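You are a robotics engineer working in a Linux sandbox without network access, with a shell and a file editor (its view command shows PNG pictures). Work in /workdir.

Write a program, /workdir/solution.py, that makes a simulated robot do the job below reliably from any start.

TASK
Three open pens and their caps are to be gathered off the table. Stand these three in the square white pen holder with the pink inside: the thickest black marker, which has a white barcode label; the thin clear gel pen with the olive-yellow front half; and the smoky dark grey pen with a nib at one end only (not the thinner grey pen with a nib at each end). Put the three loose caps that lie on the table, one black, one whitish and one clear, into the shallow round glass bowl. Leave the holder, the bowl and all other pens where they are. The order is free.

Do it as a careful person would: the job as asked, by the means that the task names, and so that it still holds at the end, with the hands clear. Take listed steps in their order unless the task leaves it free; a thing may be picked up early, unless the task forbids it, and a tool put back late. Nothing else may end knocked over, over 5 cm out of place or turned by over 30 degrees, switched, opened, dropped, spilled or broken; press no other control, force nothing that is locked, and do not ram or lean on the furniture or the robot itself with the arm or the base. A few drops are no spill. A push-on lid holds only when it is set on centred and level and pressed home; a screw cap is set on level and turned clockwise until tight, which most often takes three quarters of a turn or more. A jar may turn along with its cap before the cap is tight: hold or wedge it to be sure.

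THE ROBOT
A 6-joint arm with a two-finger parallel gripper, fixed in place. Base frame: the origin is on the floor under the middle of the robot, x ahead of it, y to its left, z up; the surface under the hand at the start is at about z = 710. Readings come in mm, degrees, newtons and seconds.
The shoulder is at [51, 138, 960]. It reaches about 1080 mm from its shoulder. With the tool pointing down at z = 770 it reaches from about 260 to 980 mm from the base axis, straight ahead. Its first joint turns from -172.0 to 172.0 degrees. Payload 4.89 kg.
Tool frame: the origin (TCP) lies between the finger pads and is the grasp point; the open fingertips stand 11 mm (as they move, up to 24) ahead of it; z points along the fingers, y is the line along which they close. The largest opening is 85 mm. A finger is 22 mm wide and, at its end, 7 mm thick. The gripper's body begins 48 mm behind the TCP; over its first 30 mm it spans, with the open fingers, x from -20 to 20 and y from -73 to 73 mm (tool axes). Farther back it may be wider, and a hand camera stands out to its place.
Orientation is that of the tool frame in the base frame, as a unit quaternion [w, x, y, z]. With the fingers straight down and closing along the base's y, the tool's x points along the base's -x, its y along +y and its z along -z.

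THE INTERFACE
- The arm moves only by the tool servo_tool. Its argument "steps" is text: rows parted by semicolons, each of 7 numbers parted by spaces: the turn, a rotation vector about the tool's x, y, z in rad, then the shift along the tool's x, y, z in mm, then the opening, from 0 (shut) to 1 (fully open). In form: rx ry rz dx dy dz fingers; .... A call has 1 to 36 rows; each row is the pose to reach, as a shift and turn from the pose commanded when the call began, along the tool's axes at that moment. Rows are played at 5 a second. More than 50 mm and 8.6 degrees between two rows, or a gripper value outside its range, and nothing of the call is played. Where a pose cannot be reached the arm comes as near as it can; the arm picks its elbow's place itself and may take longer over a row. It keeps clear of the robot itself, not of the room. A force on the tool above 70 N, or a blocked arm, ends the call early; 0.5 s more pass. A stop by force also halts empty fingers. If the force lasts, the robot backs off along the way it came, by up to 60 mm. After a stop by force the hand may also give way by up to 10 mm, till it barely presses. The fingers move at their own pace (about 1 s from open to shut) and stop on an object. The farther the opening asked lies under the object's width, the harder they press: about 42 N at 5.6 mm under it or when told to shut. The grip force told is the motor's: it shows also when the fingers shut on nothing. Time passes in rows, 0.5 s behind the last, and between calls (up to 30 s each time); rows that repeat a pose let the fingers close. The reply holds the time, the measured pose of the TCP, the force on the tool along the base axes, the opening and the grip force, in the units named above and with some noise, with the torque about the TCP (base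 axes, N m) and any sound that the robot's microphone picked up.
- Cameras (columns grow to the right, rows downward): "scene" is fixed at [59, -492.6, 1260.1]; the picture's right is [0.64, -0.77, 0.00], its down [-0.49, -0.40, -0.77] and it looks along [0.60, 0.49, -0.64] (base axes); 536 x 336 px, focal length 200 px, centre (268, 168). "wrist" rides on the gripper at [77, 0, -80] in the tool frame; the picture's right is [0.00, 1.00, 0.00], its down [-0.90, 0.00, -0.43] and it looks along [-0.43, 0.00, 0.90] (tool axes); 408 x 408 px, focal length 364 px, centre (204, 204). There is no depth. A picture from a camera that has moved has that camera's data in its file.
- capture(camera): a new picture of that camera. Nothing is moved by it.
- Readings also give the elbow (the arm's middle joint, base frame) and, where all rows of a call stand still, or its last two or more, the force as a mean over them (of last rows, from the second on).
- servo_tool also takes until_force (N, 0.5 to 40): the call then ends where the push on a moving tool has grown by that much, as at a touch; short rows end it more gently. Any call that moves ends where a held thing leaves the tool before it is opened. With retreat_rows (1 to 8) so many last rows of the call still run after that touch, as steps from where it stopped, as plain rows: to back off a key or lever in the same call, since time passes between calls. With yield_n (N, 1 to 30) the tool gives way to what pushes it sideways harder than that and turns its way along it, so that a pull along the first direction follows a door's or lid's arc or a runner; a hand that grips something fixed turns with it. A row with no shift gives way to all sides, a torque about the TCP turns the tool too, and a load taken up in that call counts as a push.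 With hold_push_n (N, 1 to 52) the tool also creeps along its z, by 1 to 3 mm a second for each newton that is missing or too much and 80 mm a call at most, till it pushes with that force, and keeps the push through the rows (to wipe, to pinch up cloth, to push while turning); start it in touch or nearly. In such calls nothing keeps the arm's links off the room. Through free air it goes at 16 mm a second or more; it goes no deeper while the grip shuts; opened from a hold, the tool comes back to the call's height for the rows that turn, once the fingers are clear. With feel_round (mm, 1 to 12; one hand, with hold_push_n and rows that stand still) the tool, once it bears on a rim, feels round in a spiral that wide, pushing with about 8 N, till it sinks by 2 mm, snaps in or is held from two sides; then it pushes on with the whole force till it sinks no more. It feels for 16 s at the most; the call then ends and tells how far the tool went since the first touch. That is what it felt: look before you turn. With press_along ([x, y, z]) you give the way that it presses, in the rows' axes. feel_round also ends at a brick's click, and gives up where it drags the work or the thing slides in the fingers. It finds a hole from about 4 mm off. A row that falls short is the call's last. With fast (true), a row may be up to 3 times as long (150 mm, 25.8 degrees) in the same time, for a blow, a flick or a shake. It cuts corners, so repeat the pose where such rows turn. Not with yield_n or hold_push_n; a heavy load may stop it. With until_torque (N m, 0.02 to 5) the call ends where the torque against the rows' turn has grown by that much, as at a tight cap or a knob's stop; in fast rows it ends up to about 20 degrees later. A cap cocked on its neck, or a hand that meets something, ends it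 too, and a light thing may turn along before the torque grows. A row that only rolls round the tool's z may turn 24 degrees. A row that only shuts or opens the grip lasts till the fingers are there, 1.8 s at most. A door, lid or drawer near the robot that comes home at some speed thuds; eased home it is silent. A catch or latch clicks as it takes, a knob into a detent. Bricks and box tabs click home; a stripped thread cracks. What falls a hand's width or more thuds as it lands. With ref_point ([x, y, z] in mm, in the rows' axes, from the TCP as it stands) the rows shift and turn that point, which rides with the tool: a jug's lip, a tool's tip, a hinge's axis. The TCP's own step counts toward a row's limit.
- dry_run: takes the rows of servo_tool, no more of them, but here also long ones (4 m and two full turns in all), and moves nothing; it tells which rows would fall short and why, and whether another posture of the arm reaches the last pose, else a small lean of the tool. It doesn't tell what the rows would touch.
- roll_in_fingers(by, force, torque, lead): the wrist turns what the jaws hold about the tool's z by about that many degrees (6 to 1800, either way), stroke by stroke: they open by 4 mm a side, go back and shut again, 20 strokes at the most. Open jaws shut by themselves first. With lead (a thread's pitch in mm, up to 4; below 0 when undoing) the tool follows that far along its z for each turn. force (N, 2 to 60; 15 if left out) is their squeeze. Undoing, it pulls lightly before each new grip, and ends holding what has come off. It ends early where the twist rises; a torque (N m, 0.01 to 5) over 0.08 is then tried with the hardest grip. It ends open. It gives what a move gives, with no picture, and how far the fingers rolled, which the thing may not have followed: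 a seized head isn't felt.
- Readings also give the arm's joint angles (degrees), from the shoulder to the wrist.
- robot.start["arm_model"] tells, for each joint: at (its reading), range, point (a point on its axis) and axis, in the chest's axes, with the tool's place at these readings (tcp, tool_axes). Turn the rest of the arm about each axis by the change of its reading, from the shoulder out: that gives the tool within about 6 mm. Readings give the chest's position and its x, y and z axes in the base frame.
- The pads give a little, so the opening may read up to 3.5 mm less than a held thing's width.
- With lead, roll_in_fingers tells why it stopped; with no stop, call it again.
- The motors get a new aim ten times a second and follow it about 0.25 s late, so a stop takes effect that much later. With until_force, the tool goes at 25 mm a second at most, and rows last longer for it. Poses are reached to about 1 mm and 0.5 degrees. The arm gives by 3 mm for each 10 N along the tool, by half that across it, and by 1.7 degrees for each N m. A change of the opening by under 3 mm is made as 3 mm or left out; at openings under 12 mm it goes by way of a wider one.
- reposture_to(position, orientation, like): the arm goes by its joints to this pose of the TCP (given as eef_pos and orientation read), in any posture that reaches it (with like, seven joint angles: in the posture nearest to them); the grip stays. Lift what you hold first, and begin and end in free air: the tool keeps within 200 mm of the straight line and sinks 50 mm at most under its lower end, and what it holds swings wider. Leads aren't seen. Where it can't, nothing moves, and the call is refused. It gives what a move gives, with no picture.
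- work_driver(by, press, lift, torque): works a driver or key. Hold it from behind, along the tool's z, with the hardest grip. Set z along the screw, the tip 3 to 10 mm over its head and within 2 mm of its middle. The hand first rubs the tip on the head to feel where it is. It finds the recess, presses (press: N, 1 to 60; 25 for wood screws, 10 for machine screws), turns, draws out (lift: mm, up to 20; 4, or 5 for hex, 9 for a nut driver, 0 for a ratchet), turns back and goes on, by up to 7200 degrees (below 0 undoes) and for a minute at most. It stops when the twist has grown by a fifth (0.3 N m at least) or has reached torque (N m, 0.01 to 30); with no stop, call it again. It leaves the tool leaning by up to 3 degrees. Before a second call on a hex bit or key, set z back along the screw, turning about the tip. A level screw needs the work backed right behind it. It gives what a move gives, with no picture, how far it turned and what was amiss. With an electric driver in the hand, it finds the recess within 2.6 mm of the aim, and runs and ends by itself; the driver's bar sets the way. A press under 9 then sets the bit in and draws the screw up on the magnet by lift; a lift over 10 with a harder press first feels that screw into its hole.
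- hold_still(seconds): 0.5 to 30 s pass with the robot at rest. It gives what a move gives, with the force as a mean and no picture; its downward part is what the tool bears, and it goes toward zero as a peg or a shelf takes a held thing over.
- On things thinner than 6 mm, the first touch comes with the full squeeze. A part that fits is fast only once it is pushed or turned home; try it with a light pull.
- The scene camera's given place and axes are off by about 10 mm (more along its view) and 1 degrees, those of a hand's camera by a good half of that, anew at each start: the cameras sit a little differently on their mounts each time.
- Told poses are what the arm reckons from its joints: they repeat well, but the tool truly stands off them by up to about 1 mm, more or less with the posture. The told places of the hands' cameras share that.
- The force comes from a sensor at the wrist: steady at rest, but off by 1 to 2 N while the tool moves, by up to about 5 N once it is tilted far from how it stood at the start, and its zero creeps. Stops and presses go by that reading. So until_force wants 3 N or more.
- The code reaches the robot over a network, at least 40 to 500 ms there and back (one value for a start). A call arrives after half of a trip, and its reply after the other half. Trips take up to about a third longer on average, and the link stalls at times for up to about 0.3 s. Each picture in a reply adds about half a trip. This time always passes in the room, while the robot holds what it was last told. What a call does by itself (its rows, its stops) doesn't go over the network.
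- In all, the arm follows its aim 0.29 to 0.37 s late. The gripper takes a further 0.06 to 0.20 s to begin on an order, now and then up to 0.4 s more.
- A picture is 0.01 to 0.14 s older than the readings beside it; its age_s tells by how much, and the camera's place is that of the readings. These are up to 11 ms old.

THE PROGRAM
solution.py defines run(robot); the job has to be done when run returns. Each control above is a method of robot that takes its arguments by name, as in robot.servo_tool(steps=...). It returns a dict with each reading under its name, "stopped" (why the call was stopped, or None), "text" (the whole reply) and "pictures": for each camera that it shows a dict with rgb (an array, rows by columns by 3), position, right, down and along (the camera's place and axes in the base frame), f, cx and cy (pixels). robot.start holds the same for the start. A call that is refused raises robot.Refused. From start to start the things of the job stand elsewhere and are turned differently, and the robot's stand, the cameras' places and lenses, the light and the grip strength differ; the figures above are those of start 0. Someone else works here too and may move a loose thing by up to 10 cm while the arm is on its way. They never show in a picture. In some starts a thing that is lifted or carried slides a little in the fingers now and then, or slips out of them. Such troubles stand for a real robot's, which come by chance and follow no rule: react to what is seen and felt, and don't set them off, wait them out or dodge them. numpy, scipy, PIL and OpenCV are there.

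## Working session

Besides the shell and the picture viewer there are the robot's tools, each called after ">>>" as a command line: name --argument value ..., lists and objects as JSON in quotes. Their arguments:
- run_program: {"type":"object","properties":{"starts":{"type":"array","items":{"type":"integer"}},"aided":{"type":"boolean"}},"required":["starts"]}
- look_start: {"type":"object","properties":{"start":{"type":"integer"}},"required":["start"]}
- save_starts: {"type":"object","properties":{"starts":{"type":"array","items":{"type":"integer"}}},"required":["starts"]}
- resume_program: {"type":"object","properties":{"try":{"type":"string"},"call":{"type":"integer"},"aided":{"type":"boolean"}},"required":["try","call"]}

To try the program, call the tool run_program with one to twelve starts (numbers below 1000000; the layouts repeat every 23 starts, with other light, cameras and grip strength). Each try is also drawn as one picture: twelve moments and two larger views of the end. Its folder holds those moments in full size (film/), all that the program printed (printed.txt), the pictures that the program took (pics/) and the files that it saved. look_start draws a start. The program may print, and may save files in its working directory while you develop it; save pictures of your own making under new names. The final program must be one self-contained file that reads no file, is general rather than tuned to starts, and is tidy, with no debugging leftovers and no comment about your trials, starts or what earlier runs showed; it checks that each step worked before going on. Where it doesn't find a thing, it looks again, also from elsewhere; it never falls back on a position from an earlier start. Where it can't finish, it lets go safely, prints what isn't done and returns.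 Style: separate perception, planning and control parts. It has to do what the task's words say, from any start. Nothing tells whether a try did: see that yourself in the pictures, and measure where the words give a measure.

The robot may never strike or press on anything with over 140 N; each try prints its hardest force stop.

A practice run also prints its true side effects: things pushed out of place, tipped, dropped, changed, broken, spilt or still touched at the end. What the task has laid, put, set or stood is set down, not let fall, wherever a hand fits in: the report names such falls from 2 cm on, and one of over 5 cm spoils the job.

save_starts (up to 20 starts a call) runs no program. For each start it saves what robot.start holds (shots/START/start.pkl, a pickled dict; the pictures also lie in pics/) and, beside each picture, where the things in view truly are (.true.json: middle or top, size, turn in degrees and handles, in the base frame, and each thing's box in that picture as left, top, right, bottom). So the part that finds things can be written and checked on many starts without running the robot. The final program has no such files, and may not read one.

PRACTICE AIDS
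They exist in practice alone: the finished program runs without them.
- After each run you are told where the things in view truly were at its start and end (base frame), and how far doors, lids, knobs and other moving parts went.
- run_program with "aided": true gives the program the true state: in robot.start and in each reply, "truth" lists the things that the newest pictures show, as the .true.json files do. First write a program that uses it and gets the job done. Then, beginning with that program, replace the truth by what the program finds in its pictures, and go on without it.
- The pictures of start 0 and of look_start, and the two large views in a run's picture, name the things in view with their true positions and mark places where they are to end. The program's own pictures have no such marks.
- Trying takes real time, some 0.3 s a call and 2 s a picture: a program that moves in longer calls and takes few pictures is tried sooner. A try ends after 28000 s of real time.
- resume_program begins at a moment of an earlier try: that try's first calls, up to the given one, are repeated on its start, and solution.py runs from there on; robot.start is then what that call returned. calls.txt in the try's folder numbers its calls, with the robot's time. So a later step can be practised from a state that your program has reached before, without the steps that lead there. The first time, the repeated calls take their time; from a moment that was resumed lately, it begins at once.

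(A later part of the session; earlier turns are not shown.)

```bash
cd /workdir && cat build.sh && cat src/1_head.py && cat src/3_planning.py
```

```text
#!/bin/bash
cd /workdir; cat src/[1-5]_*.py > P.py
if [ "$1" = final ]; then cp P.py solution.py; else cat P.py src/shim.py > solution.py; fi
python3 -c "import P"
"""Stands three open pens in the pen holder and lays three loose caps in the glass bowl.

Lengths are in mm and angles in degrees, in the base frame unless told otherwise.
The parts: what the things look like, perception, planning, control, and the job.
"""
from dataclasses import dataclass, replace
from functools import cached_property, lru_cache

import cv2
import numpy as np
from scipy.optimize import least_squares
from scipy.spatial.transform import Rotation

TABLE = 710.0
OPEN = 85.0
UP = np.array([0.0, 0.0, 1.0])


class Trouble(Exception):
    """A step did not work."""


class Slipped(Trouble):
    """The held thing has left the fingers."""


def heading(angle):
    """The level unit vector at this angle from the base's x."""
    return np.array([np.cos(np.radians(angle)), np.sin(np.radians(angle)), 0.0])


def bearing(vector):
    return np.degrees(np.arctan2(vector[1], vector[0]))


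def wrap(angle, period=360):
    return (angle + period / 2) % period - period / 2


def at_height(point, height):
    """The point so high over the table at this place."""
    return np.array([point[0], point[1], TABLE + height])


def apart(a, b):
    """The level distance between two points."""
    return float(np.hypot(a[0] - b[0], a[1] - b[1]))


# ======================================================================================
# The things
# ======================================================================================

@dataclass(frozen=True)
class Stick:
    """A pen or a cap. Its axis runs to the nib, or to the cap's mouth.

    Each look (one for each way it may have rolled) is a list of bands, painted in order:
    from, to (along the axis), right, left (across it), brightness against the bare table,
    the tolerance of that, and yellowness. The first band is the one that is sought first.
    """
    name: str
    length: float
    width: float
    sure: float         # the score at which a close look is believed
    grip_at: float      # where along the axis it is taken
    looks: tuple
    opaque: bool = False


_MARKER = ((26.5, 35, -8, 8, .2, .12, 0), (-61, -52, -8, 8, .24, .14, -.01),
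           (-52.5, 26.5, -8, 8, .18, .12, 0), (35, 45, -6, 6, .17, .1, 0),
           (45, 53, -4, 4, .2, .12, 0), (53, 60, -1.5, 1.5, .25, .15, 0))
_LABEL = ((-52.5, 26.5, -6.5, 6.5, 1.15, .3, -.02), (-45, -23, -4, 4, .65, .2, -.02),
          (-15, -9, -3, 3, .6, .3, -.01), (14, 25, -6.5, 0, 1.2, .3, .18))
_LABEL_ASIDE = ((-52.5, 26.5, -2, 7.5, 1, .3, -.02), (-52.5, 26.5, -7.5, 2, 1, .3, -.02),
                (-52.5, 26.5, 4, 8, .8, .3, -.02), (-52.5, 26.5, -8, -4, .8, .3, -.02))
_GREY_PEN = ((23, 47, -4.7, 4.7, .6, .12, -.07), (-41, 23, -5, 5, .39, .1, -.04),
             (-58, -41, -5, 5, .55, .1, -.07), (47, 51, -3.5, 3.5, .45, .12, -.04),
             (51, 56, -1.5, 1.5, .3, .12, 0))
_GEL_PEN = ((-4, 61, -2, 2, .65, .12, .32), (61, 65, -1, 1, .7, .12, .15),
            (-59, -4, -3.5, 3.5, .7, .15, .012), (-59, -4, -1.5, 1.5, .97, .15, .015),
            (-67, -59, -4, 4, .95, .15, .04))
_BLACK_CAP = ((-12, 20, -7.5, 7.5, .2, .1, 0), (-20, -12, -6, 6, .22, .12, 0))
_WHITISH_CAP = ((-21, -13, -4.7, 4.7, .97, .1, -.07), (-27, -21, -5, 5, 1.07, .1, -.04),
                (-13, 27, -6.5, 6.5, .79, .1, -.01), (-5, 26, -5, 5, .9, .1, -.015),
                (-13, -5, -4.5, 4.5, .76, .12, -.015))
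_CLEAR_CAP = ((-15, 21, -4.3, 4.3, .8, .1, .045), (-22, -17, -4.3, 4.3, .45, .12, .02),
              (-17, -15, -4.3, 4.3, .62, .15, .04))
_CLIPS = ((-18, 11, -6.5, -4.5, .35, .15, 0), (-18, 11, 4.5, 6.5, .35, .15, 0),
          (-18, 11, -1.5, 1.5, .25, .15, 0))

MARKER = Stick('black marker', 122, 16, .27, -57,
               (_MARKER + _LABEL, _MARKER, *(_MARKER + (part,) for part in _LABEL_ASIDE)), True)
GREY_PEN = Stick('smoky grey pen', 116, 10, .24, -54, (_GREY_PEN,))
GEL_PEN = Stick('olive gel pen', 134, 8, .55, -59, (_GEL_PEN,))
BLACK_CAP = Stick('black cap', 38, 16, .38, 0, (_BLACK_CAP,), True)
WHITISH_CAP = Stick('whitish cap', 54, 13, .3, -6, (_WHITISH_CAP,))
CLEAR_CAP = Stick('clear cap', 44, 10, .52, 0, tuple(_CLEAR_CAP + (clip,) for clip in _CLIPS))
PENS = (MARKER, GREY_PEN, GEL_PEN)
CAPS = (BLACK_CAP, WHITISH_CAP, CLEAR_CAP)

HOLDER_RIM, HOLDER_LINING, HOLDER_FLOOR = 100, 83, 4    # heights over the table
HOLDER_HALF, HOLDER_CORNER = 31.8, 9.5                  # of its opening
BOWL_RIM, BOWL_FLOOR, BOWL_RADIUS = 41, 7, 57


# ======================================================================================
# Planning
# ======================================================================================

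FINGERTIP = np.array([0, 0, 24.2])          # of the shut fingers, in the tool frame
FINGER_HEEL = np.array([-11, 0, 24.2])      # the tip's corner that is lowest over a lying pen
FINGER_TOE = np.array([11, 0, 24.2])        # its other corner, the lowest when the pen stands
PEN_TILT = 25           # a pen is taken with the hand tilted so far towards its nib
HIGH, LOW = 165, 55     # carrying heights: over a filled holder, and over all else
WRIST_RANGE = 172

# Where each pen's nib stands and where it crosses the rim: ahead and left of the holder's middle.
PEN_PLACES = {MARKER: ((8, 8), (20, 20)), GREY_PEN: ((10, -10), (22, -22)), GEL_PEN: ((-8, 0), (-24, 0))}
CAP_PLACES = {BLACK_CAP: (-22, -14), WHITISH_CAP: (2, 16), CLEAR_CAP: (22, -14)}
# What is varied when a step has to be tried again.
GRIP_SHIFTS = (0, 6, 0, 14, 3, 10)
PLACE_SHIFTS = ((0, 0), (-8, -8), (-8, 8), (8, 0))


@dataclass(frozen=True)
class Pose:
    """Puts `anchor`, a point of the tool frame, at `point`.

    With all angles zero the fingers point down and close along the base's y. Pitch swings
    them ahead, roll swings them to the left, and yaw turns all that about the vertical.
    """
    point: np.ndarray
    yaw: float
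    pitch: float = 0.0
    roll: float = 0.0
    anchor: np.ndarray = (0.0, 0.0, 0.0)

    @property
    def axes(self):
        turn = Rotation.from_euler('ZXY', [self.yaw, self.roll, -self.pitch], degrees=True)
        return turn.as_matrix() * (-1, 1, -1)

    def place_of(self, anchor):
        return self.point + self.axes @ np.subtract(anchor, self.anchor)

    def anchored(self, anchor):
        return replace(self, point=self.place_of(anchor), anchor=anchor)

    def shifted(self, shift):
        return replace(self, point=self.point + shift)

    def raised_to(self, height):
        return replace(self, point=at_height(self.point, height))

    @property
    def height(self):
        return self.point[2] - TABLE


def base_turn(point):
    """About how far the first joint is turned when the hand is over this point."""
    arm = np.subtract(point[:2], (60, 0))
    return bearing(arm) - np.degrees(np.arcsin(min(133 / np.linalg.norm(arm), 1)))


def wrist_yaw(yaw, point, period=360):
    """The equivalent yaw that twists the wrist least over this point, kept within its range."""
    return base_turn(point) + np.clip(wrap(yaw - base_turn(point), period), -WRIST_RANGE, WRIST_RANGE)


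def viewpoint(camera, target, distance, yaw, pitch=0):
    """Puts the target in the middle of the picture."""
    return Pose(target, yaw, pitch, 0, camera.place + distance * camera.axes[:, 2])


def survey_viewpoints(camera, sweep):
    """Views that cover the reach ahead and to the right; odd sweeps look between and beyond them."""
    rings = (((480, (20, -22, -64)), (800, (-59, -27, 5))),
             ((420, (50, 0, -45, -90)), (660, (-80, -43, -10, 25)), (900, (-10, -40))))[sweep % 2]
    targets = [at_height(radius * heading(angle), 0) for radius, angles in rings for angle in angles]
    distance, twist = ((480, 0), (400, -25))[sweep % 2]
    return [viewpoint(camera, target, distance, bearing(target) + twist, -10) for target in targets]


def calibration_viewpoints(camera, centre):
    """Views from all sides, of differing tilt, distance and aim."""
    views = ((260, 15, 0, 45), (260, 15, 0, -45), (290, 95, 10, 35), (330, -40, -15, -45),
             (270, -90, 5, 35), (260, -160, -25, -35))
    turn = base_turn(centre)
    return [viewpoint(camera, at_height(centre + aside * heading(turn + yaw + 90), 0), distance, turn + yaw, pitch)
            for distance, yaw, pitch, aside in views]


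def grasp_pose(stick, sighting, attempt=0):
    """The pose with the fingertips on the table on either side of the stick."""
    shift = GRIP_SHIFTS[attempt % len(GRIP_SHIFTS)] * (1 if stick in PENS else -.5)
    point = at_height(sighting.centre + (stick.grip_at + shift) * heading(sighting.angle), 0)
    if stick in PENS:
        return Pose(point, wrist_yaw(sighting.angle + 180, point), -PEN_TILT, 0, FINGER_HEEL)
    return Pose(point, wrist_yaw(sighting.angle, point, 180), 0, 0, FINGERTIP)


def grasp_opening(stick):
    return stick.width + (4.5 if stick in PENS else 8)


def grasp_height(stick):
    """How far over the table the fingertips shut; a thick pen is taken above its neighbours."""
    return 2.2 if stick is MARKER else .8


@dataclass(frozen=True)
class Hold:
    """How a stick lies in the fingers: its middle and its axis in the tool frame."""
    stick: Stick
    centre: np.ndarray
    axis: np.ndarray

    @classmethod
    def from_grasp(cls, stick, sighting, pose):
        """The jaws bring the stick into their middle plane as they shut."""
        centre = pose.axes.T @ (sighting.centre - pose.place_of((0, 0, 0))) * (1, 0, 1)
        axis = pose.axes.T @ heading(sighting.angle) * (1, 0, 1)
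        return cls(stick, centre, axis / np.linalg.norm(axis))

    @property
    def nib(self):
        return self.centre + self.axis * self.stick.length / 2


def carrying_height(start, end, holder):
    """Low, unless the way passes near the holder."""
    way = np.linspace(start, end, 20)
    return HIGH if min(apart(point, holder.centre) for point in way) < 170 else LOW


def holder_facing(holder):
    """The yaw that is square to the holder's side and nearest to straight out from the robot."""
    outward = bearing(holder.centre)
    return outward + wrap(holder.angle - outward, 90)


def standing_pose(hold, holder, yaw, attempt):
    """The nib on the holder's floor, with the pen leaning almost against the rim."""
    foot, crossing = np.array(PEN_PLACES[hold.stick], float)
    foot = foot + PLACE_SHIFTS[attempt]
    ahead, left = np.degrees(np.arctan((crossing - foot) / (HOLDER_RIM - HOLDER_FLOOR)))
    point = at_height(holder.centre + foot[0] * heading(yaw) + foot[1] * heading(yaw + 90), HOLDER_FLOOR)
    return Pose(point, yaw, bearing(hold.axis[[2, 0]]) - ahead, -left, hold.nib)


def laying_pose(hold, bowl, yaw, attempt):
    """The fingertips on the bowl's floor, with the cap at a place of its own."""
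    ahead, left = np.add(CAP_PLACES[hold.stick], PLACE_SHIFTS[attempt])
    point = at_height(bowl.centre + ahead * heading(yaw) + left * heading(yaw + 90), BOWL_FLOOR)
    return Pose(point, yaw, 0, 0, FINGERTIP + (hold.centre[0], 0, 0))


def path(start, end, step, eased):
    """Poses from start to end, going round the robot's axis rather than across it."""
    def coordinates(pose):
        return np.array([np.hypot(*pose.point[:2]), bearing(pose.point), pose.point[2],
                         pose.yaw, pose.pitch, pose.roll])

    first = coordinates(start.anchored(end.anchor))
    change = coordinates(end) - first
    turn = np.abs(change[3:]).sum()
    arc = np.radians(abs(change[1])) * max(first[0], first[0] + change[0])
    length = np.linalg.norm([change[0], arc, change[2]]) + np.radians(turn) * np.linalg.norm(end.anchor)
    count = int(np.ceil((1.5 if eased else 1) * max(length / step, turn / 8, 1)))
    shares = np.linspace(0, 1, count + 1)[1:]
    if eased:
        shares = shares ** 2 * (3 - 2 * shares)
    return [Pose(radius * heading(angle) + z * UP, yaw, pitch, roll, end.anchor)
            for radius, angle, z, yaw, pitch, roll in first + shares[:, None] * change]
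```

```bash
cd /workdir && cat src/2_perception.py
```

```text
# ======================================================================================
# Perception
# ======================================================================================

def camera_axes(picture):
    axes = np.column_stack([picture[key] for key in ('right', 'down', 'along')])
    return Rotation.from_matrix(axes).as_matrix()


def tool_pose(reading):
    w, x, y, z = reading['orientation']
    return np.array(reading['eef_pos'], float), Rotation.from_quat([x, y, z, w]).as_matrix()


@dataclass(frozen=True)
class Camera:
    """The hand's camera: its told mount in the tool frame, and what it is off by."""
    place: np.ndarray
    axes: np.ndarray
    error: np.ndarray   # a shift and a turn (rad) in its own axes

    @classmethod
    def as_told(cls, reading):
        tcp, tool = tool_pose(reading)
        picture = reading['pictures']['wrist']
        return cls(tool.T @ (picture['position'] - tcp), tool.T @ camera_axes(picture), np.zeros(6))


@dataclass(frozen=True)
class Sighting:
    centre: np.ndarray
    angle: float
    score: float


class View:
    """A picture of the hand's camera, with its geometry."""

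    def __init__(self, picture, camera, gap=OPEN):
        told = camera_axes(picture)
        self.picture, self.camera, self.gap = picture, camera, gap
        self.rgb, self.focal = picture['rgb'], picture['f']
        self.middle = np.array([picture['cx'], picture['cy']]) - .5
        self.place = picture['position'] + told @ camera.error[:3]
        self.axes = told @ Rotation.from_rotvec(camera.error[3:]).as_matrix()
        self.tool = told @ camera.axes.T
        self.tcp = picture['position'] - self.tool @ camera.place

    def project(self, points):
        local = (points - self.place) @ self.axes
        return self.focal * local[..., :2] / np.maximum(local[..., 2:], 1) + self.middle

    def rays(self, pixels):
        slopes = (pixels - self.middle) / self.focal
        return np.concatenate([slopes, np.ones_like(slopes[..., :1])], -1) @ self.axes.T

    def cast(self, pixels, height):
        """Where the pixels' rays meet the level plane so high over the table."""
        rays = self.rays(pixels)
        return self.place + rays * (TABLE + height - self.place[2]) / np.minimum(rays[..., 2:], -.05)

    def sample(self, image, points):
        """The image's values at a grid of points; zero outside it."""
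        return cv2.remap(image, np.float32(self.project(points)), None, cv2.INTER_LINEAR)

    @cached_property
    def footprint(self):
        """The middle and the half width of the table area in view."""
        middle = self.cast(self.middle - (0, 15), 0)
        return middle, .72 * np.linalg.norm(middle - self.place)

    @cached_property
    def unhidden(self):
        """1 where no finger is in the way."""
        mask = np.ones(self.rgb.shape[:2], np.uint8)
        margin = 2 if self.camera.error.any() else 12
        inner = self.gap / 2
        tip = np.sqrt(57.5 ** 2 - (inner - 5.5) ** 2) - 33
        for side in (-1, 1):
            for half, thick, front, back in ((11, 14, tip, tip - 45), (18, 45, tip - 32, -50)):
                box = [(x * (half + margin), side * y, z) for x in (-1, 1)
                       for y in (inner - margin, inner + thick + margin) for z in (front + margin, back)]
                corners = self.project(self.tcp + np.array(box) @ self.tool.T)
                cv2.fillConvexPoly(mask, cv2.convexHull(np.int32(corners.round())), 0)
        return mask

    @cached_property
    def contrast(self):
        """Brightness and yellowness of each pixel against the bare table around it."""
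        rgb = np.float32(self.rgb)
        small = cv2.resize(rgb, None, fx=.25, fy=.25, interpolation=cv2.INTER_AREA)
        pitch = 4 * np.linalg.norm(self.cast(self.middle, 0) - self.place) / self.focal
        seen = cv2.resize(self.unhidden, small.shape[1::-1], interpolation=cv2.INTER_NEAREST) > 0
        light = small.mean(2)
        usual = np.median(small[seen & (light >= np.percentile(light[seen], 40))], 0) + 1
        ratio = small / usual
        bare = seen & (ratio.mean(2) > .62) & (np.ptp(ratio, axis=2) < .12 * ratio.mean(2))
        weight = np.float32(np.dstack([bare] * 3))
        filling = (blurred(small * weight, 20 / pitch) + 1e-3 * usual) / (blurred(weight, 20 / pitch) + 1e-3)
        table = cv2.medianBlur(np.uint8(np.where(weight > 0, small, filling)), 2 * round(22 / pitch) + 1)
        table = cv2.resize(blurred(np.float32(table), 1.5), rgb.shape[1::-1])
        red, green, blue = np.moveaxis(rgb / np.maximum(table, 8), 2, 0)
        return np.dstack([(red + green + blue) / 3, (red + green) / 2 - blue])


def blurred(image, sigma):
    return cv2.GaussianBlur(image, (0, 0), sigma)


def level_grid(centre, reach, pitch, height):
    steps = np.arange(-reach, reach, pitch)
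    x, y = np.meshgrid(centre[0] + steps, centre[1] + steps, indexing='ij')
    return np.dstack([x, y, np.full_like(x, TABLE + height)])


def with_detail(colour, pitch):
    """Brightness, yellowness, and brightness without its soft shadows."""
    light = np.minimum(colour[..., 0], 1.3)
    return np.dstack([light, colour[..., 1], light - blurred(light, 3 / pitch)])


def climb(scores, start, steps, rounds=14):
    """Pattern search for the best score; `scores` rates many poses at once."""
    moves = np.array(np.meshgrid(*[(0, -1, 1)] * len(start))).reshape(len(start), -1).T
    best, steps = np.array(start, float), np.array(steps, float)
    for _ in range(rounds):
        values = scores(best + moves * steps)
        winner = np.argmax(values)
        best = best + moves[winner] * steps
        if winner == 0:
            steps /= 2
    return best, float(values[winner])


def distinct(sightings, distance):
    """The sightings, best first, without those that lie near a better one."""
    kept = []
    for sighting in sorted(sightings, key=lambda s: -s.score):
        if all(apart(sighting.centre, other.centre) > distance for other in kept):
            kept.append(sighting)
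    return kept


class Chart:
    """A view as a map of a level plane: brightness, yellowness, detail, and whether it is seen."""

    def __init__(self, view, centre, reach, height, pitch, blur):
        self.pitch = float(pitch)
        self.points = level_grid(centre, reach, pitch, height)
        self.origin = np.float32(self.points[0, 0])
        self.eye = np.float32(view.place - (0, 0, TABLE + height))
        self.seen = view.sample(view.unhidden, self.points) > 0
        colour = view.sample(view.contrast, self.points)
        colour[~self.seen] = (1, 0)
        self.image = np.dstack([with_detail(blurred(colour, blur / pitch), pitch), self.seen])

    def at(self, x, y):
        rows, columns = (x - self.origin[0]) / self.pitch, (y - self.origin[1]) / self.pitch
        return cv2.remap(self.image, np.float32(columns), np.float32(rows), cv2.INTER_LINEAR,
                         borderValue=(1, 0, 0, 0))


class Template:
    """One look of a stick with a margin of table, as sample points grouped into cells."""
    PITCH = .5

    def __init__(self, stick, look, blur, stride):
        end, side = stick.length / 2, stick.width / 2
        along, across = np.meshgrid(np.arange(-end - 16, end + 16.1, self.PITCH),
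                                    np.arange(-side - 12, side + 12.1, self.PITCH), indexing='ij')
        band = np.full(along.shape, -1)
        for index, (back, front, right, left, *_) in enumerate(look):
            band[(along >= back) & (along <= front) & (across > right - .1) & (across < left + .1)] = index
        body = np.float32(band >= 0)
        paint = np.float32([row[4:] for row in look] + [(1, .2, 0)])[band]
        paint[..., 0] -= (1 - body) * (.8 if stick.opaque else .5) * blurred(body, 5 / self.PITCH)
        paint = blurred(paint, blur / self.PITCH)
        radius = body.sum(1, keepdims=True) * self.PITCH / 2

        chosen = np.zeros(along.shape, bool)
        skips = [int(step / self.PITCH) for step in stride]
        chosen[tuple(slice((n - 1) % skip // 2, None, skip) for n, skip in zip(along.shape, skips))] = True
        chosen &= (np.abs(across) <= side + 4) & (np.abs(along) <= end + 10)
        self.along, self.across = np.float32(along[chosen]), np.float32(across[chosen])
        self.rise = np.float32(np.sqrt(np.maximum(radius ** 2 - across ** 2, 0))[chosen] * stick.opaque)
        self.light, self.yellow, self.detail = with_detail(paint[..., ::2], self.PITCH)[chosen].T
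        self._group(band[chosen], paint[chosen, 1], end, stride[0] * stride[1])

    def _group(self, band, slack, end, point_area):
        """Cuts the bands into cells. Flanks count little, as neighbours and shadows lie there."""
        flank, beyond = -1, -2
        keys = np.column_stack([band, np.round(self.along / 18), np.sign(self.across) * (np.abs(self.across) > 3)])
        keys[self.along > end + 4] = (beyond, 1, 0)
        keys[self.along < -end - 4] = (beyond, -1, 0)
        keys, cell, sizes = np.unique(keys, axis=0, return_inverse=True, return_counts=True)
        self.cells = np.float32((cell.reshape(-1, 1) == np.arange(len(keys))) / sizes)
        slack = slack @ self.cells
        self.tolerance = np.array([slack, .12 * slack + .25 * np.abs(self.yellow @ self.cells)])
        kind = np.select([keys[:, 0] == flank, keys[:, 0] == beyond], [.15, 1.5], 1)
        self.weight = np.float32(kind * np.minimum(sizes * point_area / 60, 1))

    def read(self, chart, poses):
        """The chart's channels at the sample points, for each pose (x, y, angle)."""
        x, y, angle = np.float32(poses).T[:, :, None]
        cos, sin = np.cos(np.radians(angle)), np.sin(np.radians(angle))
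        lean = self.rise / chart.eye[2]
        return cv2.split(chart.at(x + cos * self.along - sin * self.across + lean * (x - chart.eye[0]),
                                  y + sin * self.along + cos * self.across + lean * (y - chart.eye[1])))

    def misfits(self, chart, poses):
        """A cheap measure, for weeding out most poses."""
        parts = []
        for some in np.array_split(poses, 1 + len(poses) // 8000):
            light, yellow, _, seen = self.read(chart, some)
            off = np.minimum(np.abs(light - self.light), .3) + 2 * np.abs(yellow - self.yellow)
            parts.append((seen * off + .18 * (1 - seen)).sum(1))
        return np.concatenate(parts)

    def scores(self, chart, poses):
        """The pattern's correlation, cut down for cells of the wrong colour and for unseen parts."""
        light, yellow, detail, seen = self.read(chart, poses)
        gain = 2.25
        correlation = (detail @ self.detail + gain * yellow @ self.yellow) / np.sqrt(
            (detail ** 2 + gain * yellow ** 2 + 1e-4).sum(1) * (self.detail ** 2 + gain * self.yellow ** 2).sum())
        off = np.stack([seen * (light - self.light) @ self.cells, seen * (yellow - self.yellow) @ self.cells], 1)
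        excess = np.maximum(np.abs(off) / self.tolerance - .7, 0)
        penalty = np.minimum((excess ** 2).sum(1), 3) @ self.weight
        return correlation * np.exp(-penalty / np.sqrt(self.weight.sum()) / 2) * seen.mean(1) ** 2


template = lru_cache(None)(Template)


def trial_poses(chart, stick):
    """Poses that put the stick's first band on a spot of about that colour, at all angles."""
    back, front, _, _, light, slack, yellow = stick.looks[0][0]
    scale = np.array([1.5 * slack, .03 + .4 * abs(yellow)])
    off = np.linalg.norm((chart.image[::2, ::2, :2] - (light, yellow)) / scale, axis=2).ravel()
    table_off = np.linalg.norm((1 - light, yellow) / scale)
    best = np.argsort(off)[:2000]
    spots = chart.points[::2, ::2].reshape(-1, 3)[best[off[best] < min(1.8, .8 * table_off)]]
    angles = np.arange(0, 360, 4 if stick in PENS else 10)
    poses = spots[:, None] - (back + front) / 2 * np.array([heading(angle) for angle in angles])
    poses[..., 2] = angles
    return poses.reshape(-1, 3)


def find_sticks(view, stick, area=None, floor=0):
    """Likely places of a lying stick, best first, in the area (middle, half width) or the whole view."""
    centre, reach = area or view.footprint
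    height = floor + stick.width / 2
    pixel = round(np.linalg.norm(view.place - at_height(centre, height)) / view.focal, 1)
    rough = Chart(view, centre, reach, height, 1.25, 1.5)
    poses = trial_poses(rough, stick)
    if not len(poses):
        return []
    starts = []
    for look in stick.looks:
        sparse = template(stick, look, np.hypot(1.5, pixel), (stick.length / 9 + 1.5, stick.width / 2 + 2))
        kept = poses[np.argsort(sparse.misfits(rough, poses))[:2500]]
        values = template(stick, look, np.hypot(1.5, pixel), (3, 2)).scores(rough, kept)
        for _ in range(5):
            best = kept[np.argmax(values)]
            starts.append((values.max(), best, look))
            values[(np.hypot(*(kept - best).T[:2]) < 8) & (np.abs(wrap(kept[:, 2] - best[2])) < 25)] = -1

    fine = Chart(view, centre, reach, height, max(.6, .8 * pixel), .6)
    found = []
    for _, start, look in sorted(starts, key=lambda s: -s[0])[:5 + len(stick.looks)]:
        dense = template(stick, look, np.hypot(.6, pixel), (1.5, .5 if pixel < .8 else 1))
        (x, y, angle), score = climb(lambda p: dense.scores(fine, p), start, (1, 1, 240 / stick.length))
        found.append(Sighting(at_height((x, y), height), angle, score))
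    return distinct(found, 12)


def pink_mask(view):
    red, green, blue = np.moveaxis(blurred(np.float32(view.rgb), .7), 2, 0)
    return (red > 1.7 * green + 6) & (blue > .8 * green) & (view.unhidden > 0)


def beyond_lining(view, pixels, poses):
    """For each holder pose (x, y, angle): how far each pixel lies outside the lining that is in sight."""
    x, y, angle = np.asarray(poses).T[:, :, None]
    cos, sin = np.cos(np.radians(angle)), np.sin(np.radians(angle))
    outside = -np.inf
    for height in (HOLDER_RIM, HOLDER_LINING):
        points = view.cast(pixels, height)
        dx, dy = points[:, 0] - x, points[:, 1] - y
        a, b = np.abs([cos * dx + sin * dy, cos * dy - sin * dx]) - (HOLDER_HALF - HOLDER_CORNER)
        outside = np.maximum(outside, np.hypot(np.maximum(a, 0), np.maximum(b, 0)) - HOLDER_CORNER)
    return outside


def pixels_near_holder(view, centre):
    columns, rows = np.meshgrid(*[np.arange(0, n, 2) for n in view.rgb.shape[1::-1]])
    pixels = np.column_stack([columns.ravel(), rows.ravel()])
    return pixels[np.linalg.norm(view.cast(pixels, HOLDER_RIM) - centre, axis=1) < 65]


def find_holders(view):
    """Fits the holder's opening round each large pink patch; pens may hide a part of it."""
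    pink = pink_mask(view)
    joined = cv2.morphologyEx(np.uint8(pink), cv2.MORPH_CLOSE, np.ones((9, 9)))
    _, _, stats, middles = cv2.connectedComponentsWithStats(joined)
    found = []
    for area, middle in zip(stats[1:, cv2.CC_STAT_AREA], middles[1:]):
        centre = view.cast(middle, HOLDER_RIM - 8)
        if area * (np.linalg.norm(centre - view.place) / view.focal) ** 2 < 300:
            continue
        pixels = pixels_near_holder(view, at_height(centre, HOLDER_RIM))
        is_pink = pink[pixels[:, 1], pixels[:, 0]]
        if not is_pink.any():
            continue

        def scores(poses):
            lining = np.clip(.5 - beyond_lining(view, pixels, poses) / 1.5, 0, 1)
            return lining @ is_pink / (is_pink.sum() + .3 * lining @ ~is_pink)

        fits = [climb(scores, (*centre[:2], angle), (5, 5, 10), 18) for angle in (0, 30, 60)]
        pose, score = max(fits, key=lambda fit: fit[1])
        found.append(Sighting(at_height(pose, HOLDER_RIM), pose[2], score))
    return distinct(found, 50)


def hidden_lining(view, holder):
    """The share of the holder's lining that should be in sight but is not; pens in it add to that."""
    pixels = pixels_near_holder(view, holder.centre)
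    inside = beyond_lining(view, pixels, [(*holder.centre[:2], holder.angle)])[0] < -2
    return 1 - pink_mask(view)[pixels[inside, 1], pixels[inside, 0]].sum() / max(inside.sum(), 1)


def find_bowls(view):
    """Seeks the glass rim: a thin dark circle of the bowl's size round a light, colourless patch."""
    chart = Chart(view, *view.footprint, BOWL_RIM, 1.5, 1)
    light, yellow = np.clip(chart.image[..., 0], .6, 1.1), np.abs(chart.image[..., 1])
    curvature = np.array([np.gradient(slope) for slope in np.gradient(blurred(light, 1))])
    curvature /= np.linalg.norm(curvature, axis=(0, 1)) + .002
    curvature *= cv2.erode(np.uint8(chart.seen), np.ones((7, 7)))
    half = int(BOWL_RADIUS / chart.pitch) + 4
    offsets = np.mgrid[-half:half + 1, -half:half + 1] * chart.pitch
    ring = np.exp(-(np.hypot(*offsets) - BOWL_RADIUS) ** 2)
    ring /= ring.sum() * BOWL_RADIUS ** 2
    votes = sum(cv2.filter2D(curvature[i, j], -1, ring * offsets[i] * offsets[j], borderType=cv2.BORDER_CONSTANT)
                for i in (0, 1) for j in (0, 1))
    votes[(cv2.blur(light, (half, half)) < .7) | (cv2.blur(yellow, (half, half)) > .04)] = 0
    peaks = np.argwhere((votes > .25) & (votes == cv2.dilate(votes, np.ones((15, 15)))))
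    return distinct([Sighting(chart.points[i, j], 0, votes[i, j]) for i, j in peaks], 50)


def peak_of(surface):
    """The row and column of a surface's peak, to a fraction of a step, or None if it is at the edge."""
    i, j = np.unravel_index(surface.argmax(), surface.shape)
    if not (0 < i < surface.shape[0] - 1 and 0 < j < surface.shape[1] - 1):
        return None
    lines = np.array([surface[i - 1:i + 2, j], surface[i, j - 1:j + 2]])
    return (i, j) + .5 * (lines[:, 2] - lines[:, 0]) / (2 * lines[:, 1] - lines[:, 0] - lines[:, 2] + 1e-9)


def match_marks(views, centre, search):
    """Dark corners near the centre that three or more views show: rows of mark, view, column, row."""
    pitch, half = .5, 12
    grid = level_grid(centre, 110, pitch, 8)
    maps = [blurred(np.float32(view.sample(view.rgb, grid)).mean(2), 1) for view in views]
    usable = [cv2.erode(view.sample(view.unhidden, grid), np.ones((27, 27)), borderValue=0) for view in views]
    wide = half + int(search / pitch)
    rows, marks = [], 0
    for source, mask in zip(maps, usable):
        corners = cv2.goodFeaturesToTrack(source, 40, .05, 12, mask=mask, blockSize=7)
        for j, i in [] if corners is None else np.int32(corners[:, 0]):
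            patch = source[i - half:i + half + 1, j - half:j + half + 1]
            if patch.min() > .6 * np.median(source):
                continue
            top, left = max(0, i - wide), max(0, j - wide)
            track = []
            for index, view in enumerate(views):
                fit = cv2.matchTemplate(maps[index][top:i + wide + 1, left:j + wide + 1], patch, cv2.TM_CCOEFF_NORMED)
                peak = peak_of(fit) if fit.max() > .88 else None
                if peak is not None:
                    spot = peak + (top + half, left + half)
                    if usable[index][tuple(np.int32(spot))]:
                        track.append((marks, index, *view.project(grid[0, 0] + (*(spot * pitch), 0))))
            if len(track) >= 3:
                rows += track
                marks += 1
    return np.array(rows)


def calibrate(views, centre):
    """The camera corrected so that marks seen from several sides agree, or None if they do not."""
    camera = views[0].camera

    def seen_with(error):
        return [View(view.picture, replace(camera, error=error)) for view in views]

    def misses(error):
        """By how many pixels each ray misses the point where its mark's rays meet."""
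        trial = seen_with(error)
        eyes = np.array([view.place for view in trial])[shot]
        rays = np.array([view.rays(tracks[:, 2:]) for view in trial])[shot, np.arange(len(shot))]
        across = np.eye(3) - rays[:, :, None] * rays[:, None] / (rays ** 2).sum(1)[:, None, None]
        normal, target = np.zeros((mark[-1] + 1, 3, 3)), np.zeros((mark[-1] + 1, 3, 1))
        np.add.at(normal, mark, across)
        np.add.at(target, mark, across @ eyes[..., None])
        sight = np.linalg.solve(normal, target)[mark] - eyes[..., None]
        return (across @ sight)[..., 0] / np.linalg.norm(sight, axis=1) * views[0].focal

    likely = np.repeat([8, .008], 3)
    error = camera.error
    for search, noise in ((30, 1), (5, .5)):
        tracks = match_marks(seen_with(error), centre, search)
        if len(tracks) < 30:
            return None
        mark, shot = np.int32(tracks[:, :2]).T
        error = least_squares(lambda e: np.r_[misses(e).ravel(), e / likely], error,
                              x_scale=likely, loss='cauchy', f_scale=noise).x
    return replace(camera, error=error) if np.median(np.linalg.norm(misses(error), axis=1)) < .8 else None
```

```bash
cd /workdir && cat src/4_control.py && cat src/5_job.py && cat src/shim.py
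```

```text
# ======================================================================================
# Control
# ======================================================================================

class Arm:
    """Moves the hand and keeps watch on what it holds."""
    ROWS_PER_CALL = 36
    TOUCH = 3.5     # N

    def __init__(self, robot):
        self.robot = robot
        self.reading = robot.start
        self.opening = OPEN
        self.held_gap = None

    @property
    def gap(self):
        return self.reading['finger_gap']

    @property
    def pose(self):
        tcp, axes = tool_pose(self.reading)
        yaw, roll, tilt = Rotation.from_matrix(axes * (-1, 1, -1)).as_euler('ZXY', degrees=True)
        joints = self.reading['joint angles']
        by_joints = joints[0] - joints[-1]
        return Pose(tcp, by_joints + wrap(yaw - by_joints), -tilt, roll)

    def picture(self):
        return self.robot.capture(camera='wrist')['pictures']['wrist']

    def _play(self, poses, start, **options):
        """Plays one call's rows; `start` is the pose that they are counted from."""
        rows = [(*Rotation.from_matrix(start.axes.T @ pose.axes).as_rotvec(),
                 *start.axes.T @ (pose.place_of((0, 0, 0)) - start.place_of((0, 0, 0))), self.opening / OPEN)
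                for pose in poses]
        steps = '; '.join(' '.join(f'{value:.5f}' for value in row) for row in rows)
        self.reading = self.robot.servo_tool(steps=steps, **options)
        if self.held_gap is not None and self.gap < self.held_gap / 2:
            self.held_gap = None
            raise Slipped('it slipped out of the fingers')

    def _follow(self, poses, **options):
        """Goes through the poses; tells why it stopped short, if it did."""
        start = self.pose
        for first in range(0, len(poses), self.ROWS_PER_CALL):
            part = poses[first:first + self.ROWS_PER_CALL]
            self._play(part, start, **options)
            if self.reading['stopped']:
                return self.reading['stopped']
            start = part[-1]
        return None

    def move(self, goal, step=40, opening=None):
        """A free move, ending at rest."""
        if opening is not None:
            self.opening = opening
        stopped = self._follow(path(self.pose, goal, step, True) + [goal] * 2)
        if stopped:
            raise Trouble(f'a move was stopped ({stopped})')
        if np.linalg.norm(self.pose.point - goal.place_of((0, 0, 0))) > 6:
            raise Trouble('a pose is out of reach')

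    def travel(self, goal, opening=None):
        """A move that first rises clear of everything and comes down only over the goal."""
        here, there = self.pose.anchored(FINGERTIP), goal.anchored(FINGERTIP)
        if apart(here.point, there.point) > 60 or abs(here.yaw - there.yaw) > 30:
            if here.height < HIGH - 30:
                self.move(here.raised_to(HIGH))
            if there.height < HIGH - 30:
                self.move(there.raised_to(HIGH), opening=opening)
        self.move(there, opening=opening)

    def feel(self, goal, step=2):
        """Moves slowly until something is touched; tells whether it was."""
        return bool(self._follow(path(self.pose, goal, step, False) + [goal], until_force=self.TOUCH))

    def set_fingers(self, opening):
        self.opening = opening
        self._play([self.pose] * 2, self.pose)

    def grip(self, width):
        """Shuts the fingers; tells whether they hold a thing of about this width."""
        self.set_fingers(0)
        if -3.5 < self.gap - width < 3.5:
            self.held_gap = self.gap
        return self.held_gap is not None

    def release(self, room=5):
        self.held_gap = None
        self.set_fingers(min(self.gap + room, OPEN))


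# ======================================================================================
# The job
# ======================================================================================

class Scout:
    """Moves the camera about to find things."""

    def __init__(self, arm):
        self.arm = arm
        self.camera = Camera.as_told(arm.reading)
        self.overview = []
        self.sweeps = 0

    def look(self):
        return View(self.arm.picture(), self.camera, self.arm.gap)

    def look_from(self, pose):
        self.arm.travel(pose, opening=OPEN if self.arm.held_gap is None else None)
        return self.look()

    def look_at(self, target, distance, yaw=None, pitch=0):
        yaw = base_turn(target) if yaw is None else yaw
        return self.look_from(viewpoint(self.camera, target, distance, yaw, pitch))

    def survey(self):
        self.overview = [self.look_from(pose) for pose in survey_viewpoints(self.camera, self.sweeps)]
        self.sweeps += 1
        return self.overview

    def calibrate(self):
        """Corrects the camera's mount by looking at the pens from all sides."""
        for _ in range(2):
            pens = [s for view in self.survey() for pen in (GREY_PEN, GEL_PEN) for s in find_sticks(view, pen)]
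            for pen in distinct(pens, 80)[:2]:
                views = [self.look_from(pose) for pose in calibration_viewpoints(self.camera, pen.centre)]
                camera = calibrate(views, pen.centre)
                if camera:
                    self.camera = camera
                    self.overview = [View(view.picture, camera) for view in self.overview]
                    return
        raise Trouble('the camera could not be calibrated')

    def search(self, name, find, confirm, last_seen=None):
        """Follows up leads: from around the last known place, from the last survey, then from new ones."""
        def around(place):
            return [self.look_at(at_height(place, 0), 430, base_turn(place) + twist, -10) for twist in (35, -35)]

        def sources():
            place = last_seen
            if place is None:
                yield self.overview
                place = next((lead.centre for lead in leads), None)
            if place is not None:
                yield around(place)
            yield self.survey()
            yield self.survey()

        leads = []
        for views in sources():
            leads = distinct([s for view in views for s in find(view) if 300 < apart(s.centre, (0, 0)) < 1080], 30)
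            for lead in leads[:3]:
                found = confirm(lead) if lead.score > leads[0].score / 2 else None
                if found:
                    return found
        raise Trouble(f'the {name} was not found')

    def find_stick(self, stick, last_seen=None):
        def confirm(lead):
            for _ in range(2):
                view = self.look_at(lead.centre, 280, grasp_pose(stick, lead).yaw, -5)
                best = best_of(find_sticks(view, stick), stick.sure / 2)
                if best is None or best.score > stick.sure:
                    return best
                lead = best
            return None

        return self.search(stick.name, lambda view: find_sticks(view, stick), confirm, last_seen)

    def find_holder(self, last_seen=None):
        return self.search('holder', find_holders, self.check_holder, last_seen)

    def check_holder(self, holder):
        """Looks into the holder past whatever is in the hand, from the robot's side."""
        yaw = holder_facing(holder)
        aim = holder.centre - 30 * heading(yaw) + 45 * heading(yaw + 90)
        return best_of(find_holders(self.look_at(aim, 230, yaw, -8)), .7)

    def find_bowl(self, last_seen=None):
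        return self.search('bowl', find_bowls, self.check_bowl, last_seen)

    def check_bowl(self, bowl):
        """Looks at the bowl over the fingertips, from the side that the hand comes from."""
        yaw = wrist_yaw(bearing(bowl.centre - self.arm.pose.point), bowl.centre)
        pose = Pose(at_height(bowl.centre - 70 * heading(yaw), HIGH - 25), yaw, 0, 0, FINGERTIP)
        return best_of(find_bowls(self.look_from(pose)), .45)


def best_of(sightings, least):
    return sightings[0] if sightings and sightings[0].score > least else None


class Job:
    ATTEMPTS = 6

    def __init__(self, robot):
        self.arm = Arm(robot)
        self.scout = Scout(self.arm)
        self.holder = self.bowl = None
        self.holder_yaw = self.bowl_yaw = None
        self.last_seen = {}
        self.done = set()

    def run(self):
        self.scout.calibrate()
        self.holder = self.scout.find_holder()
        self.bowl = self.scout.find_bowl()
        for stick in PENS + CAPS:
            self.gather(stick)

    def gather(self, stick):
        for attempt in range(self.ATTEMPTS):
            try:
                sighting = self.scout.find_stick(stick, self.last_seen.get(stick))
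                self.last_seen[stick] = sighting.centre
                hold = self.pick(stick, sighting, attempt)
                if stick in PENS:
                    self.stand(hold)
                else:
                    self.lay(hold)
                self.done.add(stick)
                return
            except Trouble as trouble:
                print(f'{stick.name}: {trouble}')
                if isinstance(trouble, Slipped):
                    self.last_seen[stick] = self.arm.pose.point
                self.free_hand()

    def hover(self, stick, sighting, attempt):
        """Brings the open hand over the stick until a fresh picture shows it in the right place."""
        for _ in range(3):
            pose = grasp_pose(stick, sighting, attempt).raised_to(65)
            view = self.scout.look_from(pose)
            seen = best_of(find_sticks(view, stick, (sighting.centre, stick.length / 2 + 50)), .8 * stick.sure)
            if seen is None:
                raise Trouble('it is no longer where it was')
            settled = apart(seen.centre, sighting.centre) < 6 and abs(wrap(seen.angle - sighting.angle, 180)) < 10
            sighting = seen
            if settled:
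                return sighting
        raise Trouble('it could not be placed exactly')

    def pick(self, stick, sighting, attempt):
        sighting = self.hover(stick, sighting, attempt)
        grasp = grasp_pose(stick, sighting, attempt)
        self.arm.move(grasp.raised_to(24), step=8, opening=grasp_opening(stick))
        self.arm.move(grasp.raised_to(22))
        self.arm.feel(grasp.raised_to(-4))
        touch = self.arm.pose.anchored(grasp.anchor)
        if touch.height > 3 + attempt:
            raise Trouble('the fingers came down on something')
        self.arm.move(grasp.raised_to(touch.height + grasp_height(stick) * (touch.height < 3)))
        if not self.arm.grip(stick.width):
            raise Trouble('the fingers did not get it')
        hold = Hold.from_grasp(stick, sighting, self.arm.pose)
        self.arm.move(grasp.raised_to(LOW), step=12)
        return hold

    def stand(self, hold):
        """Stands the held pen in the holder, nib down."""
        self.holder = self.scout.check_holder(self.holder) or self.scout.find_holder(self.holder.centre)
        if self.holder_yaw is None:
            self.holder_yaw = holder_facing(self.holder)
        yaw = self.holder_yaw + wrap(self.holder.angle - self.holder_yaw, 90)
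        for attempt in range(len(PLACE_SHIFTS)):
            goal = standing_pose(hold, self.holder, yaw, attempt)
            goal = goal.shifted(UP * max(HOLDER_RIM + 2 - goal.anchored(FINGER_TOE).height, -3))
            self.arm.move(goal.raised_to(HIGH - 15), step=25)
            self.arm.feel(goal.raised_to(45), step=5)
            cover = lining_cover(self.scout.look(), self.holder)
            print('cover', cover)
            self.arm.feel(goal, step=3)
            if self.arm.pose.anchored(hold.nib).height < HOLDER_FLOOR + 18:
                break
        else:
            raise Trouble('it would not go into the holder')
        self.arm.release()
        here = self.arm.pose
        self.arm.move(here.shifted(-45 * here.axes[:, 2] + 10 * UP), step=8)
        self.arm.move(self.arm.pose.anchored(FINGERTIP).raised_to(HIGH + 20))
        view = self.scout.look_at(self.holder.centre, 260, yaw, -15)
        holder = best_of(find_holders(view), .5)
        print('after', holder, holder and lining_cover(view, holder))

    def lay(self, hold):
        """Lays the held cap in the bowl."""
        self.bowl = self.scout.check_bowl(self.bowl) or self.scout.find_bowl(self.bowl.centre)
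        if self.bowl_yaw is None:
            self.bowl_yaw = wrist_yaw(self.arm.pose.yaw, self.bowl.centre, 180)
        self.arm.move(self.arm.pose.anchored(FINGERTIP).raised_to(LOW + 15))
        for attempt in range(len(PLACE_SHIFTS)):
            goal = laying_pose(hold, self.bowl, self.bowl_yaw, attempt)
            self.arm.move(goal.raised_to(LOW), step=25)
            self.arm.feel(goal.raised_to(-2), step=3)
            if self.arm.pose.anchored(FINGERTIP).height < BOWL_FLOOR + 16:
                break
        else:
            raise Trouble('it would not go into the bowl')
        self.arm.release()
        self.arm.move(self.arm.pose.anchored(FINGERTIP).raised_to(LOW + 15), step=12)
        view = self.scout.look_at(at_height(self.bowl.centre, 0), 260, self.bowl_yaw, 0)
        print('after', [(s.score, apart(s.centre, self.bowl.centre)) for s in find_sticks(view, hold.stick, (self.bowl.centre, 80), BOWL_FLOOR)[:2]])

    def free_hand(self):
        """Sets down what is held where it came from, and lifts the hand."""
        self.arm.release()
        self.arm.move(self.arm.pose.anchored(FINGERTIP).raised_to(HIGH), step=15)


def run(robot):
    job = Job(robot)
    try:
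        job.run()
    except Trouble as trouble:
        print(trouble)
    missing = [stick.name for stick in PENS + CAPS if stick not in job.done]
    print('Not done: ' + ', '.join(missing) if missing else 'All pens are in the holder and all caps in the bowl.')


# ---- development shim ----
import pickle as _pk, sys as _sys, time as _time, traceback as _tb
_run = run
_LOG = []
_OUT = open('dev.txt', 'w')
_print = print
def print(*a):
    _print(*a, file=_OUT); _OUT.flush()
    if isinstance(a[0], str) and (':' in a[0] or a[0].startswith('All')): _print(*a)
def _who():
    f = _sys._getframe(2); n = []
    while f and f.f_code.co_name != 'run':
        n.append(f.f_code.co_name); f = f.f_back
    return '/'.join(x for x in n[::-1] if x[0] not in '_<')
class _Spy:
    def __init__(s, robot): s.r = robot; s.start = robot.start; s.Refused = robot.Refused; s.n = 0; s.T = {}; s.last = robot.start
    def servo_tool(s, **k):
        r = s.r.servo_tool(**k); s.n += 1; s.last = r
        _print(s.n, _who(), r['time_s'], r['eef_pos'], r['finger_gap'], r['ft_force'], r['joint angles'][-1], (r['stopped'] or '')[:150], file=_OUT)
        return r
    def capture(s, **k):
        r = s.r.capture(**k); s.n += 1
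        _LOG.append((_who(), dict(r, n=s.n, last={k: v for k, v in s.last.items() if k != 'pictures'})))
        _print(s.n, _who(), 'PIC', len(_LOG) - 1, file=_OUT)
        for t in r.get('truth', []):
            now = (t['centre'], t.get('yaw'), t.get('tilt'))
            if s.T.get(t['name']) != now: _print('   truth', t['name'], now, file=_OUT)
            s.T[t['name']] = now
        return r
    def __getattr__(s, k): return getattr(s.r, k)
def _wrap(name):
    f = globals()[name]
    def g(view, *a, **k):
        out = f(view, *a, **k)
        _print('   ', name, a[0].name if a else '', [(np.round(s.centre[:2], 1).tolist(), round(float(s.angle), 1), round(float(s.score), 2)) for s in out[:2]], file=_OUT)
        return out
    globals()[name] = g
for _n in ('find_sticks', 'find_holders', 'find_bowls'): _wrap(_n)
_cal = calibrate
def calibrate(v, c):
    cam = _cal(v, c); _print('    calibrated', cam and (cam.error * [1, 1, 1, 57.3, 57.3, 57.3]).round(2), file=_OUT)
    _pk.dump(cam and (cam.place, cam.axes, cam.error), open('cam.pkl', 'wb')); return cam
def run(robot):
    t = _time.process_time()
    try: _run(_Spy(robot))
    except Exception: _tb.print_exc(file=_OUT); _print(_tb.format_exc()[-600:])
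    finally:
        _print('cpu', round(_time.process_time() - t), file=_OUT); _OUT.close(); _pk.dump(_LOG, open('log.pkl', 'wb'))
```

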